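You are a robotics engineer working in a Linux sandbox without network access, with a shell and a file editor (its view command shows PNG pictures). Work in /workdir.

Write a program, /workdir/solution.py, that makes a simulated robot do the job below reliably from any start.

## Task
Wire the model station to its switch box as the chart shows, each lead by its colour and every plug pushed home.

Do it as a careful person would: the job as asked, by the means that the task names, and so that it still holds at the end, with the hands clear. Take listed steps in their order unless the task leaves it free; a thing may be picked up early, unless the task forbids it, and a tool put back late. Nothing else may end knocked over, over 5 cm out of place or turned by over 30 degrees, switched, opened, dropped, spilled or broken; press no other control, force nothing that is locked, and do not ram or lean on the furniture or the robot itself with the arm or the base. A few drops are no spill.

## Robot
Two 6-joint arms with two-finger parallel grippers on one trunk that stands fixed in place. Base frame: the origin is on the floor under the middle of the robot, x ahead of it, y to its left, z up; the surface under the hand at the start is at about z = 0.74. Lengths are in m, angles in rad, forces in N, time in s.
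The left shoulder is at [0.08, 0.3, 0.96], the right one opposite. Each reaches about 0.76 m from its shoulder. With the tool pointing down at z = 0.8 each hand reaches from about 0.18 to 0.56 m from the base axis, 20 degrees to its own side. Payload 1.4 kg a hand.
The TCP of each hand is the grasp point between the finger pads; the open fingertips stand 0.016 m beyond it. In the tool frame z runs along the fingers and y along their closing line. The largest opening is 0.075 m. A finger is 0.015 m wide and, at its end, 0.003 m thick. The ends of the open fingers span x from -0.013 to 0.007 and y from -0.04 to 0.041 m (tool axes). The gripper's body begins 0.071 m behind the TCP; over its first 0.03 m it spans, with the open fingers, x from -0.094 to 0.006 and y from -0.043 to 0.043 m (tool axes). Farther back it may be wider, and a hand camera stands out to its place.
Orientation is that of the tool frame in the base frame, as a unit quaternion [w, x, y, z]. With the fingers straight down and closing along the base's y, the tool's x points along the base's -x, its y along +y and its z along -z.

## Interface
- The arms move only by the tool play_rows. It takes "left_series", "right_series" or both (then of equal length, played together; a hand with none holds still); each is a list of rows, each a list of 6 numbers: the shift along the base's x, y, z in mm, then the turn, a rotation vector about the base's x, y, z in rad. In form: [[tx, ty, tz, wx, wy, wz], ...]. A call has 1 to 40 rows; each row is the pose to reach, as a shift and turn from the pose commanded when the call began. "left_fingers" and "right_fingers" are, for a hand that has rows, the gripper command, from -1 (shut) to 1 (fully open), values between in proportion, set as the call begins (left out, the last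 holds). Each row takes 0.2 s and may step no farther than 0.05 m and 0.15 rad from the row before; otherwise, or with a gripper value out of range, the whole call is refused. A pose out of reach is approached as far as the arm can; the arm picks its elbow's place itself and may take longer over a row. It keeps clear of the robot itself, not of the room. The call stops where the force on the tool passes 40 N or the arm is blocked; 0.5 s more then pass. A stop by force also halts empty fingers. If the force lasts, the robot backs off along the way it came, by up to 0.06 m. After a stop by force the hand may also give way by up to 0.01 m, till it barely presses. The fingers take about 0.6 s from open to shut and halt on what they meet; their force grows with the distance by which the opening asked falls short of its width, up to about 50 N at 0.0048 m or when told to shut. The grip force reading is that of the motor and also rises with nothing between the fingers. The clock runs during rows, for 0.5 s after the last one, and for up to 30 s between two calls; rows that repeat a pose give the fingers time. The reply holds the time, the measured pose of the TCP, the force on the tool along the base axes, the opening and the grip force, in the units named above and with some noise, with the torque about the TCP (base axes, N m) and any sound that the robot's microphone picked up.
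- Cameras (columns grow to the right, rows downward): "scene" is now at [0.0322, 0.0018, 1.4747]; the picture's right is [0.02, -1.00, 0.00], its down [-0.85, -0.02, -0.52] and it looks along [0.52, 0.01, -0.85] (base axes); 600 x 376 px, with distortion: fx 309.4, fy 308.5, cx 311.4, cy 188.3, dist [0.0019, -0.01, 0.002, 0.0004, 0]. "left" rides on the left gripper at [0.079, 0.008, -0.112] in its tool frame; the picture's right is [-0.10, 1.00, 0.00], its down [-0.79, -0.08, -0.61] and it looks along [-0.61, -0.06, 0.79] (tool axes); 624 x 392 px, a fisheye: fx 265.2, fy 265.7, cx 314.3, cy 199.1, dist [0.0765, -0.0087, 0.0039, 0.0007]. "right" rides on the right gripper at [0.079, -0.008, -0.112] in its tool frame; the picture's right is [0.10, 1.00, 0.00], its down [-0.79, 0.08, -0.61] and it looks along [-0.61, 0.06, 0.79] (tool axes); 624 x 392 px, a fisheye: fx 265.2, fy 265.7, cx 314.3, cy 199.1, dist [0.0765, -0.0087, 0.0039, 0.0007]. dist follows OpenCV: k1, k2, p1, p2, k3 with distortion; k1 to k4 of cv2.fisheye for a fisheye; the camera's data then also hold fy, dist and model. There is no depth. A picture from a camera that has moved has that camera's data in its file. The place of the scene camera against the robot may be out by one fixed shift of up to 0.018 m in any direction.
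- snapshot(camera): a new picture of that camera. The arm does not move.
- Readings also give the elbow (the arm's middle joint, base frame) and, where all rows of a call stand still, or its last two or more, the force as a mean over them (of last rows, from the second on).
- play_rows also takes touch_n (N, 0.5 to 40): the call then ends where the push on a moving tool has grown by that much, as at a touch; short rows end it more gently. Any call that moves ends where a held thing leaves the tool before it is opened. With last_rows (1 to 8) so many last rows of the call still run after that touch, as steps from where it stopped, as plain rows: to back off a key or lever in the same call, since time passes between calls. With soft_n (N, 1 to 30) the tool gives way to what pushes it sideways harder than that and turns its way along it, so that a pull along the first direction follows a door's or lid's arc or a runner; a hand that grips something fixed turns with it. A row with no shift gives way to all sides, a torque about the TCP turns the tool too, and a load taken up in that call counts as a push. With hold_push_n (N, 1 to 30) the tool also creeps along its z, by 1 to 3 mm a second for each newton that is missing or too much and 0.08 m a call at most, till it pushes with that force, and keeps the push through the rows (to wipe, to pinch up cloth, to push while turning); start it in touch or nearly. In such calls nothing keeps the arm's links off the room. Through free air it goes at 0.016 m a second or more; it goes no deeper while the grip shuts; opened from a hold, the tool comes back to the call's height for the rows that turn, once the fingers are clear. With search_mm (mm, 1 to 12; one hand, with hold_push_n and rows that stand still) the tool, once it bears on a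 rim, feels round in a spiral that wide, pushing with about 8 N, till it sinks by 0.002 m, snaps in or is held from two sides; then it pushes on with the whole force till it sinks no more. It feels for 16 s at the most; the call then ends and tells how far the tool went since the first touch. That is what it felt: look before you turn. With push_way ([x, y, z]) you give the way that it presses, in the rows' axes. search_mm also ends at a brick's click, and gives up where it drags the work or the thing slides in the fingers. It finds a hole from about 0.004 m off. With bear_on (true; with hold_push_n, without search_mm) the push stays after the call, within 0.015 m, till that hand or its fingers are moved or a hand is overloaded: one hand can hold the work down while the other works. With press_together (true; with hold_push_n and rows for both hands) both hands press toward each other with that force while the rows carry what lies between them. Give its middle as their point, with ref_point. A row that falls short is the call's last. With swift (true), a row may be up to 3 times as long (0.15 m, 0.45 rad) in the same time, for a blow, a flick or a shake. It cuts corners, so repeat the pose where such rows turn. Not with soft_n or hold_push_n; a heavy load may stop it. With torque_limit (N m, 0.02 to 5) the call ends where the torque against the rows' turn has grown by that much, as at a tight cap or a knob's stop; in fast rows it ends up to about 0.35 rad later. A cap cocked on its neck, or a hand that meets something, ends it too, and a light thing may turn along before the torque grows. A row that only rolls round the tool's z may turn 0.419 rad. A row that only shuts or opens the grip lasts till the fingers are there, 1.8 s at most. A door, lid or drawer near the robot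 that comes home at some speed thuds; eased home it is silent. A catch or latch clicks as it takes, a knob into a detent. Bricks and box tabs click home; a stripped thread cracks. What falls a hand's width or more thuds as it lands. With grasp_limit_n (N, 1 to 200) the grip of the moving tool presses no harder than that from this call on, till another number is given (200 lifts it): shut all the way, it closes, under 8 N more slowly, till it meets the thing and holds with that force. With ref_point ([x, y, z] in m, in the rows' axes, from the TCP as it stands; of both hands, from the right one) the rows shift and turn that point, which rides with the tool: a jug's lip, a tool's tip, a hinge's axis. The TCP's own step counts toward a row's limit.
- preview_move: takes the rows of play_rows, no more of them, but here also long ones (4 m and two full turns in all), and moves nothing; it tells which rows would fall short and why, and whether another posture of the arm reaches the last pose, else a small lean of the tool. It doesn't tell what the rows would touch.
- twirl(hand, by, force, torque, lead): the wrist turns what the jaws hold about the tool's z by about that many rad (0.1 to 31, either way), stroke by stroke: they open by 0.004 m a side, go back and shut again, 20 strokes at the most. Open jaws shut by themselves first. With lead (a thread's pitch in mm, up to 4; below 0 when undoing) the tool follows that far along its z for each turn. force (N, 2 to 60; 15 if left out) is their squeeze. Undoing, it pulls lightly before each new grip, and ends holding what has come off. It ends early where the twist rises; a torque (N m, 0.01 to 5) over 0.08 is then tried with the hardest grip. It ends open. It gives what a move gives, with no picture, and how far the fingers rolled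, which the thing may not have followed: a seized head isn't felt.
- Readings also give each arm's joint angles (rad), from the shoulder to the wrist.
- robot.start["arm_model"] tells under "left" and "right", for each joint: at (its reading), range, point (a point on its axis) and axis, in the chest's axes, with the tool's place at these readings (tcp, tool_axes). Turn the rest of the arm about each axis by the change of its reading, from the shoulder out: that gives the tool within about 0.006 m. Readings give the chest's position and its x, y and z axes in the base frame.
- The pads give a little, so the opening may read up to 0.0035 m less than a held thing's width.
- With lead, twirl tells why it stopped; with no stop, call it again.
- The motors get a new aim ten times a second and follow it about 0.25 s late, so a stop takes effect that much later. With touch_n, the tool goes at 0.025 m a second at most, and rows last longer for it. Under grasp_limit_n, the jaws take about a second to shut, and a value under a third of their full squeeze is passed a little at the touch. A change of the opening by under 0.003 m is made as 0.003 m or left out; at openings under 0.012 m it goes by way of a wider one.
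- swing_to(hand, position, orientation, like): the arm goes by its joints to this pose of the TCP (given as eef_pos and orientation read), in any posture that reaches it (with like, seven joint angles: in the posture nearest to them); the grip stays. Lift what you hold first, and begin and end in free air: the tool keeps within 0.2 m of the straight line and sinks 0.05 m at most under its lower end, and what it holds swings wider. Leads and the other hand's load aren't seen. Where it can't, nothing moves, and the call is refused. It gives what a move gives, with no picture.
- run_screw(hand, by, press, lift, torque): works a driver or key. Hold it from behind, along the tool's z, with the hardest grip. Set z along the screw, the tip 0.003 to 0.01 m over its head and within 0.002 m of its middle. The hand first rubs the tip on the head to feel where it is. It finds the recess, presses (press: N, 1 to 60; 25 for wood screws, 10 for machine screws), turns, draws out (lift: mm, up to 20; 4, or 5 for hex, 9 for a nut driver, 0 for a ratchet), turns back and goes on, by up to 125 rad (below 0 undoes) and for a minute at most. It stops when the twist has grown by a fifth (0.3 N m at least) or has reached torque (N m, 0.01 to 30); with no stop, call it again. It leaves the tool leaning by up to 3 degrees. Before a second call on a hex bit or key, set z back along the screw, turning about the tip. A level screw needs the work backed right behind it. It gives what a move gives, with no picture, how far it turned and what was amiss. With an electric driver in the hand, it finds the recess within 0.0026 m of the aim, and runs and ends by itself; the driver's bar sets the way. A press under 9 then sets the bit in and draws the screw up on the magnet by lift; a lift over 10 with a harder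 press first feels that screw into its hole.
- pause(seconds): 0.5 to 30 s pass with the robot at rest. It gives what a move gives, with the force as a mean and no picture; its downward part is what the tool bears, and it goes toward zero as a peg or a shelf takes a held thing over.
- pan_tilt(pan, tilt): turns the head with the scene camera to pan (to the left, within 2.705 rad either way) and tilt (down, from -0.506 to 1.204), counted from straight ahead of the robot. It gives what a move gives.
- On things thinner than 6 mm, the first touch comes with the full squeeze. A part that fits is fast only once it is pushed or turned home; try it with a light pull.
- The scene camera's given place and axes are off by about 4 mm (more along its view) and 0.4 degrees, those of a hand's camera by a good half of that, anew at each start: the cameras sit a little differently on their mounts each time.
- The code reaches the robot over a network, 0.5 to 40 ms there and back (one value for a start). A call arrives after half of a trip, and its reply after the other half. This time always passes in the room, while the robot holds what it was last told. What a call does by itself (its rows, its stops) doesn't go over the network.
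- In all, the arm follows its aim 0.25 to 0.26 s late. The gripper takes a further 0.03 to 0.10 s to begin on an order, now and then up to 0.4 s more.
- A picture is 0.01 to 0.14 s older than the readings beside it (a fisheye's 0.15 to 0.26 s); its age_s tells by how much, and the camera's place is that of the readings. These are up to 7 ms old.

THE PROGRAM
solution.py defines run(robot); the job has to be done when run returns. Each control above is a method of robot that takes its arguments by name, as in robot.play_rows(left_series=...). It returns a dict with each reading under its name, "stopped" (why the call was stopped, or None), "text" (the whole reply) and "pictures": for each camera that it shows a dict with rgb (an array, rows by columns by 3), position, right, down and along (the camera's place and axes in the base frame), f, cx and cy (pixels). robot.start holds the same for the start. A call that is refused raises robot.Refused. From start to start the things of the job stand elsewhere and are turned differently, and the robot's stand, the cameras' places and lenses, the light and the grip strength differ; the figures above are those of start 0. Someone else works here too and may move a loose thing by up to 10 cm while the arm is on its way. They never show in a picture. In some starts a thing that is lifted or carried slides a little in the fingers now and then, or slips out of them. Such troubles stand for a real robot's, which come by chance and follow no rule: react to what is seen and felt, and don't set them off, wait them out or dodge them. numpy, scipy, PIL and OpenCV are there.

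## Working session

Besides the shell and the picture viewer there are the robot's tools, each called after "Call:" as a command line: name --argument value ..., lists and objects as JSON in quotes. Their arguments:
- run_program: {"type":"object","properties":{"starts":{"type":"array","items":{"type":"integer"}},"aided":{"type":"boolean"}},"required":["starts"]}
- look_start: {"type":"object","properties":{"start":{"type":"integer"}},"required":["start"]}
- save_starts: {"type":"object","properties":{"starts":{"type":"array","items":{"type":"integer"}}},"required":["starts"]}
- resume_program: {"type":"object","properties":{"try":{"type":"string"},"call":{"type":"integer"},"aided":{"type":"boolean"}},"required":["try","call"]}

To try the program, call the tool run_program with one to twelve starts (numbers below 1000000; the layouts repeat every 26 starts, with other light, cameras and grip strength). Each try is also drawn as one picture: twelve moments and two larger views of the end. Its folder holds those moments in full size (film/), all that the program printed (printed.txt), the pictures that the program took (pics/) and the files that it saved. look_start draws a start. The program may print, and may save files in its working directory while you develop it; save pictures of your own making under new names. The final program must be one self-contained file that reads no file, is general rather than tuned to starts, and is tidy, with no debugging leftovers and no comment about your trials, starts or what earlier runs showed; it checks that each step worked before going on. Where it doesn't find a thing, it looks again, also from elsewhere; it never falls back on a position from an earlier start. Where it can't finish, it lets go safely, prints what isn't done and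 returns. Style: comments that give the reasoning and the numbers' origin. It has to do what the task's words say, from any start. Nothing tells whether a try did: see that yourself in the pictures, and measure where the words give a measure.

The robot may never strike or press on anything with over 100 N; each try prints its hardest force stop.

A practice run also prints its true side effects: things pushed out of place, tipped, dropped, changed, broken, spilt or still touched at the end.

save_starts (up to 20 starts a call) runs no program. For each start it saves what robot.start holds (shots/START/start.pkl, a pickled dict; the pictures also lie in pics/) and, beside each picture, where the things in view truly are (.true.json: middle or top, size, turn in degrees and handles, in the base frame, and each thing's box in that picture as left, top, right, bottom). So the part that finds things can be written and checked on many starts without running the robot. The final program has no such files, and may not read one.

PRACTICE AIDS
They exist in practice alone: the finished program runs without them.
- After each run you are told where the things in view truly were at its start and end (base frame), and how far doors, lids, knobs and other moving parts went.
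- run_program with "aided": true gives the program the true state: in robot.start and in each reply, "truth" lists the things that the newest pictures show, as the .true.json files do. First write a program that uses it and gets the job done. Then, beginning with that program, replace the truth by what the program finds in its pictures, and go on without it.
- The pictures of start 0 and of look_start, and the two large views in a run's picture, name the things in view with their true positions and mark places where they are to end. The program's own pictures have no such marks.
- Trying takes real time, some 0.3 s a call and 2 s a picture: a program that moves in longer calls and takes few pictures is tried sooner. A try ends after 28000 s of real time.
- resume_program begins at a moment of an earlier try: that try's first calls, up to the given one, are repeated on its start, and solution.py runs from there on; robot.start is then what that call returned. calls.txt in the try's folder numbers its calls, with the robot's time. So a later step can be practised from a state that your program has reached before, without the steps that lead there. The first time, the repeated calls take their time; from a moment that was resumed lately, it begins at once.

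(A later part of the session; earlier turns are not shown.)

```bash
cd /workdir && cat b.sh && wc -l src/* && cat src/a_geom.py
```

```text
#!/bin/bash
./build.sh src/e_job.py "$@" src/y_dev.py src/z_rec.py
   116 src/a_geom.py
   301 src/b_arm.py
   278 src/c_rig.py
    51 src/cam.py
   230 src/d_plug.py
   790 src/e_job.py
    40 src/exp1.py
    34 src/exp2.py
    14 src/exp3.py
    23 src/exp4.py
    20 src/exp5.py
    25 src/exp6.py
    17 src/exp7.py
    54 src/kin.py
   105 src/units.py
   111 src/x1.py
    59 src/x2.py
    23 src/x3.py
    24 src/y_dev.py
     5 src/y_dev0.py
    37 src/z_rec.py
  2357 total
import cv2
import numpy as np

TABLE = 0.74
UP = np.array([0.0, 0.0, 1.0])
rad = np.radians


# ---------------------------------------------------------------- geometry

def unit(v):
    v = np.asarray(v, float)
    return v / np.linalg.norm(v, axis=-1, keepdims=True)


def rotm(vector):
    return cv2.Rodrigues(np.array(vector, float).reshape(3, 1))[0]


def rotv(matrix):
    return cv2.Rodrigues(np.array(matrix, float))[0].ravel()


def squared_up(columns):
    """The rotation nearest to three rounded axes."""
    u, _, vt = np.linalg.svd(np.array(columns, float).T)
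    return u @ vt


def wrap(angle):
    return (angle + np.pi) % (2 * np.pi) - np.pi


def heading(yaw, pitch=0.0):
    yaw, pitch = np.broadcast_arrays(yaw, pitch)
    return np.stack([np.cos(yaw) * np.cos(pitch), np.sin(yaw) * np.cos(pitch), np.sin(pitch)], -1)


def tool_axes(yaw, tilt, lean=0.0):
    """Fingers down, tilted toward the heading yaw and then leant about that heading."""
    return rotm([0, 0, yaw]) @ rotm([lean, 0, 0]) @ rotm([0, -tilt, 0]) @ np.diag([-1.0, 1.0, -1.0])


def lattice(origin, across, down, nx, ny):
    return origin + np.arange(nx)[None, :, None] * across + np.arange(ny)[:, None, None] * down


def likeness(a, b):
    """Normalised correlation of two patches."""
    a, b = (x.reshape(-1, x.shape[2] if x.ndim == 3 else 1) for x in (a, b))
    a, b = a - a.mean(0), b - b.mean(0)
    return float((a * b).sum() / np.sqrt((a * a).sum() * (b * b).sum() + 1e-9))


def vertex(three):
    """Offset of a parabola's top from the middle one of three samples."""
    bend = 2 * three[1] - three[0] - three[2]
    return 0.5 * (three[2] - three[0]) / bend if bend > 1e-9 else 0.0


class View:
    """A picture with its camera model; p and R are the camera's place and axes."""

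    def __init__(self, picture):
        self.rgb = np.asarray(picture["rgb"], np.float32)
        # Red and blue are enough to tell gold, white, green and black apart.
        self.tone = np.ascontiguousarray(self.rgb[..., ::2])
        self.given_p = np.array(picture["position"], float)
        self.given_R = squared_up([picture["right"], picture["down"], picture["along"]])
        self.p, self.R = self.given_p, self.given_R
        self.f = np.array([picture["f"], picture.get("fy", picture["f"])])
        self.c = np.array([picture["cx"], picture["cy"]])
        self.k = np.array(picture.get("dist", np.zeros(5)), float)
        self.fisheye = picture.get("model") == "fisheye"
        self.free = np.ones(self.rgb.shape[:2], np.uint8)  # pixels that the robot does not cover
        if self.fisheye:
            rows, cols = np.indices(self.free.shape)
            self.free[np.hypot(cols - self.c[0], rows - self.c[1]) > 1.19 * self.f[0]] = 0  # black beyond the lens
        self.maps = {}

    def project(self, points):
        x, y, z = np.moveaxis((np.asarray(points, float) - self.p) @ self.R, -1, 0)
        k = self.k
        if self.fisheye:
            r = np.hypot(x, y) + 1e-12
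            t = np.minimum(np.arctan2(r, z), 1.6)
            t2 = t * t
            s = t * (1 + t2 * (k[0] + t2 * (k[1] + t2 * (k[2] + t2 * k[3])))) / r
            return np.stack([x * s, y * s], -1) * self.f + self.c
        z = np.maximum(z, 0.6 * np.hypot(x, y) + 1e-9)  # the lens model folds back far outside the picture
        x, y = x / z, y / z
        r2 = x * x + y * y
        s = 1 + r2 * (k[0] + r2 * (k[1] + r2 * k[4]))
        return np.stack([x * s + 2 * k[2] * x * y + k[3] * (r2 + 2 * x * x),
                         y * s + k[2] * (r2 + 2 * y * y) + 2 * k[3] * x * y], -1) * self.f + self.c

    @staticmethod
    def pick(image, uv):
        uv = np.asarray(uv, np.float32)
        grid = uv.reshape(-1, uv.shape[-2] if uv.ndim > 2 else 1, 2)
        values = cv2.remap(image, grid, None, cv2.INTER_LINEAR)
        return values.reshape(uv.shape[:-1] + image.shape[2:])

    def sample(self, image, points):
        return self.pick(image, self.project(points))

    def sees(self, points):
        return self.sample(self.free, points) > 0

    def cover(self, corners, margin):
        """Marks the outline of a convex solid, grown by margin pixels, as hidden."""
        hull = cv2.convexHull(np.round(self.project(corners)).astype(np.int32))
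        cv2.fillConvexPoly(self.free, hull, 0)
        if margin:
            cv2.polylines(self.free, [hull], True, 0, 2 * margin)
```

```bash
cd /workdir && cat src/b_arm.py
```

```text
# ---------------------------------------------------------------- arms

JOINTS = [0, 1, 3, 4, 5, 6]  # the model's third joint is a dummy
# N m/rad: the slope of the torque reading over the lag behind the command, pressing on a fixed thing.
STIFFNESS = np.array([80.0, 80.0, 80.0, 10.0, 10.0, 10.0])
# rad per N m that the joints bend beyond their motors: what the readings move while a plug stands in its socket.
BENDING = np.array([0.0018, 0.0004, 0.0003, 0.004, 0.004, 0.0])
# Corners of one finger in the tool frame: x, thickness, z (measured in side views).
FINGER = np.array([[0.0065, 0.002, 0.015], [-0.004, 0.002, 0.015], [0.007, 0.007, -0.008],
                   [-0.021, 0.007, -0.008], [0.008, 0.030, -0.058], [-0.064, 0.030, -0.058]])
# The gripper's body, and last the hand's camera and its bracket, which count as balls of 30 mm radius.
HAND = np.array([[x, y, z] for x in (-0.094, 0.006) for y in (-0.043, 0, 0.043) for z in (-0.071, -0.11)]
                + [[0.079, 0, -0.112], [0.04, 0, -0.12]])


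class Setback(Exception):
    """A step did not work; the job goes on by looking again."""


class Chain:
    """Kinematics of one arm."""

    def __init__(self, model, chest):
        self.at = np.array(model["at"])[JOINTS]
        self.low, self.high = np.array(model["range"])[JOINTS].T
        self.points = np.array(model["point"])[JOINTS] + chest
        self.axes = unit(np.array(model["axis"])[JOINTS])
        self.tcp = np.array(model["tcp"]) + chest
        self.tool = squared_up(model["tool_axes"])
        self.hand = np.linalg.norm(self.tcp - self.points[3])  # from the wrist to the TCP

    def frames(self, q):
        """The tool's place and axes, and a point on and the direction of each joint's axis."""
        R, t, points, axes = np.eye(3), np.zeros(3), [], []
        for point, axis, angle in zip(self.points, self.axes, q - self.at):
            points.append(R @ point + t)
            axes.append(R @ axis)
            R = R @ rotm(axis * angle)
            t = points[-1] - R @ point
        return R @ self.tcp + t, R @ self.tool, np.array(points), np.array(axes)

    def pose(self, q):
        return self.frames(q)[:2]

    def jacobian(self, q, at):
        _, _, points, axes = self.frames(q)
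        return np.vstack([np.cross(axes, at - points).T, axes.T])

    def weight_torques(self, q):
        """Gravity's torque on each joint, for a rough guess of the links' masses (kg)."""
        p, R, points, axes = self.frames(q)
        links = [(1.0, points[1:3].mean(0)), (0.9, points[2:4].mean(0)), (0.4, points[3:5].mean(0)),
                 (0.4, points[5]), (0.7, p - 0.12 * R[:, 2])]
        torques = np.zeros(6)
        for n, (mass, middle) in enumerate(links, 2):
            torques[:n] += (np.cross(middle - points[:n], -9.8 * mass * UP) * axes[:n]).sum(1)
        return torques

    def solve(self, p, R, q=None):
        """Joint angles for a tool pose, elbow up, whatever the joints' limits; None if out of reach."""
        if np.linalg.norm(p - self.hand * R[:, 2] - self.points[0]) > 0.6:  # far beyond upper arm and forearm
            return None
        if q is None:
            swing = np.arctan2(*(p - self.hand * R[:, 2] - self.points[0])[1::-1])
            roll = wrap(np.arctan2(-R[0, 1], R[1, 1]) - swing)
            q = np.array([swing * self.axes[0, 2], 0.6, 1.4, 0.6, 1.57, -roll * self.axes[0, 2]])
        for _ in range(25):
            at, turned, points, axes = self.frames(q)
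            miss = np.r_[p - at, 0.2 * rotv(R @ turned.T)]  # 0.2 m, the hand's length, weighs turn against shift
            if np.abs(miss).max() < 3e-5:
                return q
            J = np.vstack([np.cross(axes, at - points).T, 0.2 * axes.T])
            step = np.linalg.solve(J.T @ J + 2e-5 * np.eye(6), J.T @ miss)
            q = q + step * min(1.0, 0.5 / np.abs(step).max())
            q[2] = max(q[2], 0.05)
        return None

    def room(self, q):
        """rad left to the nearest joint limit; an elbow under 0.3 rad counts as stretched out."""
        return min((q - self.low).min(), (self.high - q).min(), q[2] - 0.3)


class Arm:
    """Moves one arm in terms of where its hand truly is."""

    # Unknowns per arm and their spread: joint zeros (rad), sag (rad per N m), camera mount (m, rad).
    MEAN = np.r_[np.zeros(6), 0, 0.002, 0, 0.009, 0.006, 0, np.zeros(6)]
    SPREAD = np.r_[[0.03] * 6, 1e-5, 0.002, 0.002, 0.01, 0.01, 0.01, [0.0025] * 3, [0.004] * 3]

    def __init__(self, robot, side):
        self.robot, self.side = robot, side
        self.sign = 1 if side == "left" else -1
        self.chain = Chain(robot.start["arm_model"][side], np.array(robot.start["chest position"]))
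        self.errors = self.MEAN.copy()
        self.rest = (np.zeros(3), np.eye(3))  # what the newest picture showed beyond the model
        self.read(robot.start)
        self.command = self.q.copy()
        self.lead = np.zeros(6)  # by which the command makes up for friction
        self.bend = np.zeros(6)  # of the joints under the present push
        self.sounds, self.shut, self.still = "", False, True

    def read(self, reply):
        w, *xyz = unit(reply[self.side + "_orientation"])
        R = rotm(unit(xyz) * 2 * np.arctan2(np.linalg.norm(xyz), w))
        # The pose reads finer than the joint angles do.
        rough = np.array(reply[self.side + "_joint angles"])[JOINTS]
        fine = self.chain.solve(np.array(reply[self.side + "_eef_pos"]), R, rough)
        self.q = rough if fine is None else fine
        self.gap = reply[self.side + "_finger_gap"]
        self.force = np.array(reply[self.side + "_force"])
        self.reply = reply

    def offsets(self, q):
        return self.errors[:6] + self.errors[6:12] * self.chain.weight_torques(q)

    def pose(self, q=None):
        q = self.q - self.bend if q is None else q
        p, R = self.chain.pose(q + self.offsets(q))
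        shift, turn = self.rest
        return turn @ p + shift, turn @ R

    def angles(self, p, R, near=None):
        """Motor angles that truly bring the tool to this pose, or None."""
        shift, turn = self.rest
        q = self.chain.solve(turn.T @ (p - shift), turn.T @ R, near)
        return None if q is None else q - self.offsets(q - self.errors[:6])

    def hull(self, pose, gap):
        """Points on the hand, the fingers' first, and how far it reaches around each."""
        p, R = pose
        fingers = np.vstack(self.fingers(pose, gap))
        points = np.vstack([fingers, (fingers + np.roll(fingers, 2, 0)) / 2, HAND @ R.T + p])
        return points, np.r_[np.zeros(len(points) - 2), 0.03, 0.03]

    def spare(self, q, gap=0.028):
        """How far the hand stays off the robot's own body, both truly and by the readings, which the robot goes by.

        The plate and the shoulders on it are as large as preview_move takes them to be.
        """
        points, radii = map(np.concatenate, zip(self.hull(self.chain.pose(q), gap), self.hull(self.pose(q), gap)))
        x, y, z = points.T
        plate = np.linalg.norm(np.maximum([x - 0.16, np.abs(y) - 0.41, z - 0.848], 0), axis=0)
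        shoulder = np.linalg.norm(np.maximum([np.hypot(x - 0.06, np.abs(y) - 0.3) - 0.06, z - 1.0], 0), axis=0)
        return (np.minimum(plate, shoulder) - radii).min()

    def room(self, p, R, gap=0.028):
        """rad left to the joints' limits, with 0.1 m of room to the robot's body counted as one; -1 out of reach."""
        q = self.angles(p, R)
        return -1.0 if q is None else min(self.chain.room(q), self.spare(q, gap) / 0.1)

    def torques(self, q, force, at):
        """What the joints must give for the hand to exert just this force at a point."""
        return self.chain.jacobian(q, at)[:3].T @ force

    def play(self, commands, opening=None, step=0.04, hold=1, **options):
        """Runs the joints through these commands, step m a row at most. False if the robot stopped it."""
        path, last = [], self.command
        for q in commands:
            n = 1
            while True:
                qs = [last + (q - last) * k / n for k in range(n + 1)]
                poses = [self.chain.pose(x) for x in qs]
                # 0.13 rad leaves a margin to the 0.15 rad that a row may turn.
                excess = max(max(np.linalg.norm(b[0] - a[0]) / step, np.linalg.norm(rotv(b[1] @ a[1].T)) / 0.13)
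                             for a, b in zip(poses, poses[1:]))
                if excess <= 1:
                    break
                n = int(np.ceil(n * excess))
            path += list(zip(qs[1:], poses[1:]))
            last = q
        path += path[-1:] * hold
        self.still = hold >= 2
        if opening is not None:
            self.shut = opening == 0
            options[self.side + "_fingers"] = float(np.clip(2 * opening / 0.075 - 1, -1, 1))
        while path:
            p0, R0 = self.chain.pose(self.command)
            # Rotation vectors stay unambiguous while a call turns by well under half a turn.
            count = next((k for k, (_, (_, R)) in enumerate(path[:40]) if np.trace(R @ R0.T) < -0.5), 40)
            part, path = path[:count], path[count:]
            rows = [np.r_[1000 * (p - p0), rotv(R @ R0.T)].round(5).tolist() for _, (p, R) in part]
            self.read(self.robot.play_rows(**{self.side + "_series": rows}, **options))
            self.sounds += "".join(self.reply["text"].partition("heard")[2].splitlines()[:1])
            TRACE(self, part[-1][0])
            if self.reply["stopped"] or "out of reach" in self.reply["text"]:
                self.command, self.bend = self.q.copy(), np.zeros(6)
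                return False
            self.command = part[-1][0]
        return True

    def move(self, commands, **options):
        """A move through free air, which nothing should stop or hold back."""
        self.bend = np.zeros(6)
        if not self.play(commands, **options):
            raise Setback("the arm was stopped")
        self.lead = np.clip(0.7 * (self.command - self.q), -0.02, 0.02)

    def lag(self):
        return np.linalg.norm(self.chain.pose(self.command)[0] - self.chain.pose(self.q)[0])

    def grip(self, opening):
        self.play([self.command], opening=opening, hold=5)  # 1.2 s: the fingers may begin 0.5 s late

    def path(self, poses):
        """Commands that lead through tool poses on straight lines."""
        p0, R0 = self.pose()
        q, commands = self.q, []
        for p, R in poses:
            end = self.angles(p, R)
            if end is None:
                raise Setback("out of reach")
            n = int(np.ceil(np.linalg.norm(p - p0) / 0.04))
            start, turn = q, rotv(R @ R0.T)
            for k in np.arange(1, n) / n:
                # The turn follows the joints, so that the wrist goes round the way it can.
                between = start + (end - start) * k
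                q = self.angles(p0 + (p - p0) * k, self.pose(between)[1], between)
                commands.append(between if q is None or self.chain.room(q) < 0 else q)
            commands.append(end)
            q, p0, R0 = end, p, R
        return commands

    def go(self, poses, **options):
        self.move(self.path(poses), **options)

    def near(self, p, R):
        q = self.angles(p, R, self.q)
        if q is None:
            raise Setback("out of reach")
        return q

    def step(self, p, R):
        """A small move. Friction stops the joints short, so the command learns to lead by most of what is missed."""
        goal, lead = self.near(p, R), self.lead
        self.move([goal + lead], step=0.012)
        self.lead = np.clip(lead + 0.7 * (goal - self.q), -0.02, 0.02)

    def settle(self, p, R, within=0.0008):
        for _ in range(5):
            self.step(p, R)
            if np.linalg.norm(self.pose()[0] - p) < within:
                break

    def press(self, p, R, force, at, step=0.008):
        """Builds up a force, acting at the tool's point at, in a pose that is already in touch.

        Commanding the tool deeper would fold the soft wrist; each joint is given just its own share instead.
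        """
        q = self.near(p, R)
        torques = self.torques(q, force, p + R @ at)
        self.bend = BENDING * torques
        return self.play([q + self.lead + torques / STIFFNESS + self.bend], step=step, hold=2)

    def strength(self, q, way, at):
        """The hardest push in N, up to 30. The robot takes an arm that lags by 0.2 m for blocked."""
        give = self.torques(q, way, at) * (1 / STIFFNESS + BENDING)
        here = self.chain.pose(q)[0]
        return next((force for force in range(30, 0, -1) if self.chain.room(q + force * give) > 0.03
                     and np.linalg.norm(self.chain.pose(q + force * give)[0] - here) < 0.182), 0)

    def fingers(self, pose=None, gap=None):
        """The corners of both fingers in the base frame."""
        p, R = pose or self.pose()
        half = (self.gap if gap is None else gap) / 2
        corners = np.vstack([FINGER * [1, 0, 1], FINGER]) + [0, half, 0]
        return [(corners * [1, s, 1]) @ R.T + p for s in (1, -1)]

    def place(self, view):
        """Puts a picture's camera where the model of the arm's errors says it is."""
        p0, R0 = self.chain.pose(self.q)
        p, R = self.pose()
        view.p = p + R @ (R0.T @ (view.given_p - p0) + self.errors[12:15])
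        view.R = R @ rotm(self.errors[15:]) @ R0.T @ view.given_R

    def pin(self, view):
        """The reverse: takes the hand to be where a tracked picture says."""
        p, R = view.p, view.R
        self.rest = (np.zeros(3), np.eye(3))
        self.place(view)
        turn = R @ view.R.T
        self.rest = (p - turn @ view.p, turn)
        view.p, view.R = p, R

    def sensitivity(self, view):
        """Shift and turn of the camera for a change in each unknown."""
        J = self.chain.jacobian(self.q + self.offsets(self.q), view.p)
        return np.hstack([J, J * self.chain.weight_torques(self.q), np.kron(np.eye(2), self.pose()[1])])

    def snapshot(self):
        if not self.still:  # the arm trails by 0.26 s, and a picture is up to 0.26 s older than the readings
            self.play([self.command], hold=2)
        view = View(self.robot.snapshot(camera=self.side)["pictures"][self.side])
        self.place(view)
        for finger in self.fingers():
            view.cover(finger, 2)
        # The gripper's body fills the middle of the picture's bottom.
        rows, cols = view.free.shape
        view.free[int(0.74 * rows):, int(0.2 * cols):int(0.8 * cols)] = 0
        return view
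```

```bash
cd /workdir && cat src/c_rig.py
```

```text
# ---------------------------------------------------------------- station and switch box

CELL = 0.0006  # m a pixel in straightened faces: about what a hand's camera resolves when close


class Unit:
    """The station or the box. pose is x, y and yaw of the foot of its front's middle; local x leads into it."""

    def __init__(self, pitch, socket_z, width, height, depth):
        self.pitch, self.socket_z = pitch, socket_z
        self.width, self.height, self.depth = width, height, depth
        self.pose = np.zeros(3)

    def world(self, local, pose=None):
        x, y, yaw = self.pose if pose is None else pose
        return np.asarray(local, float) @ rotm(yaw * UP).T + [x, y, TABLE]

    def local(self, points):
        return (np.asarray(points, float) - [*self.pose[:2], TABLE]) @ rotm(self.pose[2] * UP)

    def socket(self, k):
        """Socket k, counted from the left and from 0."""
        return self.world([0, (3 - k) * self.pitch, self.socket_z])

    def distance(self, points):
        """Of points from the unit's block."""
        half = np.array([self.depth, self.width, self.height]) / 2
        return np.linalg.norm(np.maximum(np.abs(self.local(points) - half * [1, 0, 1]) - half, 0), axis=-1)


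class Face:
    """A unit's front or top as a straightened picture, with marks that can be found again."""

    RIM = 50   # cells around the face
    HALF = 15  # a mark is a patch of 19 mm, enough for a socket's ring

    def __init__(self, owner, top=False):
        self.owner = owner
        rim = self.RIM * CELL
        self.across = np.array([0, -CELL, 0])
        if top:
            self.normal, self.down, tall = UP, np.array([-CELL, 0, 0]), owner.depth
            self.origin = np.array([owner.depth + rim, owner.width / 2 + rim, owner.height])
        else:
            self.normal, self.down, tall = np.array([-1.0, 0, 0]), -CELL * UP, owner.height
            self.origin = np.array([0, owner.width / 2 + rim, owner.height + rim])
        self.points = lattice(self.origin, self.across, self.down,
                              int(owner.width / CELL) + 2 * self.RIM, int(tall / CELL) + 2 * self.RIM)
        self.texture, self.marks = None, []
        self.total, self.weights = 0.0, 1e-9

    def cell(self, local):
        return tuple(int(round((local - self.origin) @ way / CELL ** 2)) for way in (self.across, self.down))

    def sketch(self, labels):
        """Draws a front from its measures: 14.6 mm gold rings, on the station in 59 by 40 mm white labels."""
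        owner = self.owner
        y, z = self.points[..., 1], self.points[..., 2]
        dy, dz = (y / owner.pitch + 0.5) % 1 * owner.pitch - owner.pitch / 2, z - owner.socket_z
        beyond = np.abs(y) > 3.5 * owner.pitch
        layers = [(np.minimum(owner.width / 2 - np.abs(y), z), (0.15, 0.15) if labels else (0.85, 0.85))]
        if labels:
            layers += [(np.minimum(0.0295 - np.abs(dy), 0.0198 - np.abs(dz - 0.0047)) - beyond, (1, 1)),
                       (np.minimum(0.026 - np.abs(dy), 0.005 - np.abs(dz - 0.0175)) - beyond, (0.65, 0.65))]
        layers += [(0.0073 - np.hypot(dy, dz) - beyond, (0.8, 0.25)),
                   (0.0022 - np.hypot(dy, dz) - beyond, (0.15, 0.15))]
        image = np.full(y.shape + (2,), (0.9, 0.75))  # the table's tone
        for depth, tone in layers:
            image += np.clip(depth / CELL + 0.5, 0, 1)[..., None] * (tone - image)
        self.texture = cv2.GaussianBlur(image.astype(np.float32), (0, 0), 1.5)
        self.marks = [self.cell([0, k * owner.pitch, owner.socket_z]) for k in range(-3, 4)]
        if labels:
            self.marks += [self.cell([0, (k + 0.5) * owner.pitch, owner.socket_z - 0.013]) for k in range(-4, 4)]

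    def gather(self, view):
        """Adds a tracked picture to the face's mean picture; near and square views count most."""
        points = self.owner.world(self.points)
        rays = self.owner.local(view.p) - self.points
        weight = view.sees(points) * (np.maximum(rays @ self.normal, 0) / (rays ** 2).sum(-1) ** 1.25) ** 3
        weight = cv2.GaussianBlur(cv2.erode(weight, np.ones((15, 15))), (0, 0), 3)[..., None]
        self.total, self.weights = self.total + weight * view.sample(view.tone, points), self.weights + weight

    def learn(self, marks):
        """Adds marks in the lettering, so that the face can be tracked when plugs hide its rings."""
        self.texture = (self.total / self.weights).astype(np.float32)
        self.marks = self.marks + [self.cell(mark) for mark in marks]

    def matches(self, view, reach):
        """Looks for each mark within reach (m) of where it should be: (unit, place on it, pixel)."""
        if not self.marks:
            return []
        h, r = self.HALF, int(reach / CELL)
        cols, rows = np.array(self.marks).T
        places = self.points[rows, cols]
        facing = unit(self.owner.local(view.p) - places) @ self.normal > 0.22
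        found = []
        for i, j, place, ok in zip(cols, rows, places, facing & view.sees(self.owner.world(places))):
            if not ok:
                continue
            corner = place - (h + r) * (self.across + self.down)
            side = 2 * (h + r) + 1
            patch = view.sample(view.tone, self.owner.world(lattice(corner, self.across, self.down, side, side)))
            fit = cv2.matchTemplate(patch, self.texture[j - h:j + h + 1, i - h:i + h + 1], cv2.TM_CCOEFF_NORMED)
            _, score, _, (a, b) = cv2.minMaxLoc(fit)
            if score > 0.78 and 0 < a < 2 * r and 0 < b < 2 * r:
                seen = (place + (a - r + vertex(fit[b, a - 1:a + 2])) * self.across
                        + (b - r + vertex(fit[b - 1:b + 2, a])) * self.down)
                found.append((self.owner, place, view.project(self.owner.world(seen))))
        return found

    def slide(self, view, pose, sideways, upward):
        """Slides the whole face in its plane over a picture: the best likeness and its shift."""
        k = 4
        cut = np.s_[self.RIM:-self.RIM + 12:k, self.RIM - 12:-self.RIM + 12:k]
        model = np.ascontiguousarray(cv2.GaussianBlur(self.texture, (0, 0), 2.5)[cut])
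        nx, ny = int(sideways / CELL / k), int(upward / CELL / k)
        corner = self.points[cut][0, 0] - k * (nx * self.across + ny * self.down)
        points = lattice(corner, k * self.across, k * self.down, model.shape[1] + 2 * nx, model.shape[0] + 2 * ny)
        fit = cv2.matchTemplate(view.sample(view.tone, self.owner.world(points, pose)), model, cv2.TM_CCOEFF_NORMED)
        _, score, _, (a, b) = cv2.minMaxLoc(fit)
        return score, k * ((a - nx) * self.across + (b - ny) * self.down)


class Rig:
    """Station and box, which are screwed down and so also serve to calibrate the arms.

    One Kalman filter holds their poses and both arms' errors; every picture that shows them improves it.
    """

    GAP = 0.105  # from the box's front to the station's, as built; refined by the filter
    # What the model of an arm leaves unexplained in one picture (m, rad).
    UNEXPLAINED = np.array([0.0007] * 3 + [0.0025] * 3)

    def __init__(self, arms):
        self.arms = arms
        self.station = Unit(pitch=0.062, socket_z=0.0575, width=0.454, height=0.085, depth=0.13)
        self.box = Unit(pitch=0.042, socket_z=0.018, width=0.316, height=0.0334, depth=0.0445)
        self.front, self.box_front, self.box_top = Face(self.station), Face(self.box), Face(self.box, top=True)
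        self.front.sketch(labels=True)
        self.box_front.sketch(labels=False)
        # The scene camera places both to 15 mm and 1 degree, and much better against each other.
        both, each = np.diag([0.015, 0.015, 0.02]) ** 2, np.diag([0.002, 0.002, 0.005]) ** 2
        self.information = np.diag(np.r_[np.ones(6), Arm.SPREAD, Arm.SPREAD] ** -2.0)
        self.information[:6, :6] = np.linalg.inv(np.block([[both + each, both], [both, both + each]]))

    @property
    def state(self):
        return np.r_[self.station.pose, self.box.pose, self.arms[0].errors, self.arms[1].errors]

    @state.setter
    def state(self, x):
        self.station.pose, self.box.pose, self.arms[0].errors, self.arms[1].errors = np.split(x.copy(), [3, 6, 24])

    def distance(self, points):
        """Of points from the station, the models on its top, the chart behind it, the box, and the lugs of both."""
        local = self.station.local(points)
        blocks = [((0.0, 0.13), 0.227, 0.085), ((0.012, 0.13), 0.22, 0.17), ((0.13, 0.25), 0.24, 0.4),
                  ((-self.GAP, -0.06), 0.158, 0.034), ((-0.093, -0.072), 0.18, 0.005), ((0.054, 0.076), 0.249, 0.005)]
        return np.min([np.linalg.norm(np.maximum(np.maximum([x0, -half, -1] - local, local - [x1, half, top]), 0), axis=-1)
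                       for (x0, x1), half, top in blocks], 0)

    def hides(self, view, points):
        """Whether the rig covers points near the table or stands between them and a camera."""
        rays = view.p - points
        rays = rays / rays[..., 2:]
        return np.any([self.distance(points + rays * height) < 0.002 for height in (0, 0.026, 0.075, 0.15)], 0)

    def locate(self, view):
        """The station's pose in a scene picture, coarse to fine, and how well it fits."""
        best, pose = -1.0, np.array([0.52, 0.0, 0.0])
        for depth, turn, count, sideways in ((0.20, 0.4, (41, 11), 0.3), (0.008, 0.05, (9, 11), 0.015)):
            start = pose
            for dx in np.linspace(-depth, depth, count[0]):
                for yaw in np.linspace(-turn, turn, count[1]):
                    trial = start + [dx, 0, yaw]
                    score, shift = self.front.slide(view, trial, sideways, 0)
                    if score > best:
                        best, pose = score, np.r_[self.station.world(shift, trial)[:2], trial[2]]
        return pose, best

    def set(self, pose):
        self.station.pose = pose.copy()
        self.box.pose = np.r_[self.station.world([-self.GAP, 0, 0])[:2], pose[2]]

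    def lock(self, arm, view):
        """First contact of an uncalibrated camera, which may be 6 degrees and 2 cm off, with the rig."""
        middle = self.station.socket(3)
        ray = unit(middle - view.p)

        def aim(sideways, upward):
            score, shift = self.front.slide(view, self.station.pose, sideways, upward)
            seen = unit(self.station.world(self.station.local(middle) + shift) - view.p)
            view.R = rotm(np.cross(seen, ray)) @ view.R
            return score, view.p, view.R

        _, p, R = aim(0, 0.06)
        guesses = []
        for nearer in np.linspace(-0.024, 0.024, 7):
            for roll in rad(np.linspace(-6, 6, 9)):
                view.p, view.R = p + nearer * ray, rotm(ray * roll) @ R
                aim(0.05, 0.012)
                guesses.append(aim(0.01, 0.005))
        for _, view.p, view.R in sorted(guesses, key=lambda guess: -guess[0])[:8]:
            # The labels repeat, but 17 of the 22 sketched marks fit only if both rows are matched the right way.
            if self.track(arm, view, (0.012, 0.006, 0.003), least=17):
                return True
        return False

    def track(self, arm, view, reaches=(0.007, 0.003), least=7, learn=True):
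        """Corrects the camera's pose and the filter by the marks in a picture. False if too few fit.

        An arm that presses on something bends, so the filter must not learn from such a picture.
        """
        before, rest = self.state, arm.rest
        for reach in reaches:
            found = [m for face in (self.front, self.box_front, self.box_top) for m in face.matches(view, reach)]
            if len(found) < 7:
                break
            information, misses = self.adjust(arm, view, found, before)
        else:
            view.fit = (int((misses < 1.2).sum()), len(found), float(np.median(misses)))  # DEV
            if (misses < 1.2).sum() >= max(least, 0.6 * len(found)):
                if learn:
                    self.information = information
                else:
                    self.state = before
                    arm.pin(view)
                return True
        self.state, arm.rest = before, rest
        arm.place(view)
        return False

    def adjust(self, arm, view, found, before):
        """Gauss-Newton on the filter's state and this picture's own six unknowns, deaf to wrong matches."""
        n = len(before)
        prior = np.zeros((n + 6, n + 6))
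        prior[:n, :n], prior[n:, n:] = self.information, np.diag(self.UNEXPLAINED ** -2)
        pixels = np.array([m[2] for m in found])
        first = 6 + 18 * self.arms.index(arm)
        change = np.zeros(n + 6)
        for scale in (30, 8, 3, 1.5, 0.8, 0.6, 0.6, None):
            self.state = before + change[:n]
            arm.rest = (np.zeros(3), np.eye(3))
            arm.place(view)
            view.p, view.R = view.p + change[n:n + 3], rotm(change[n + 3:]) @ view.R
            arm.pin(view)
            points = np.array([owner.world(place) for owner, place, _ in found])
            at = view.project(points)
            misses = np.linalg.norm(pixels - at, axis=1)
            if scale is None:
                break
            slope = np.stack([(view.project(points + 1e-5 * e) - at) / 1e-5 for e in np.eye(3)], -1)
            H = np.zeros((len(found), 2, n + 6))
            H[..., n:] = np.concatenate([-slope, np.cross(slope, (points - view.p)[:, None])], -1)
            H[..., first:first + 18] = H[..., n:] @ arm.sensitivity(view)
            for row, point, gradient, (owner, _, _) in zip(H, points, slope, found):
                k = 0 if owner is self.station else 3
                row[:, k:k + 2] = gradient[:, :2]
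                row[:, k + 2] = gradient @ np.cross(UP, point - owner.world([0, 0, 0]))
            # Marks match to about 0.4 pixels.
            weights = np.repeat(1 / (1 + (misses / scale) ** 2), 2) / 0.4 ** 2
            H = H.reshape(-1, n + 6)
            total = prior + H.T * weights @ H
            change += np.linalg.solve(total, H.T * weights @ (pixels - at).ravel() - prior @ change)
        return total[:n, :n] - total[:n, n:] @ np.linalg.solve(total[n:, n:], total[n:, :n]), misses

    def gather(self, view):
        self.front.gather(view)
        self.box_top.gather(view)

    def learn(self):
        station, box = self.station, self.box
        self.front.learn([[0, k * station.pitch + dy, station.socket_z + 0.0145]
                                 for k in range(-3, 4) for dy in (-0.016, 0.016)])
        self.box_top.learn([[0.0145, k * box.pitch, box.height] for k in range(-3, 4)]
                           + [[0.036, dy, box.height] for dy in (-0.03, -0.01, 0.01, 0.03)])
```

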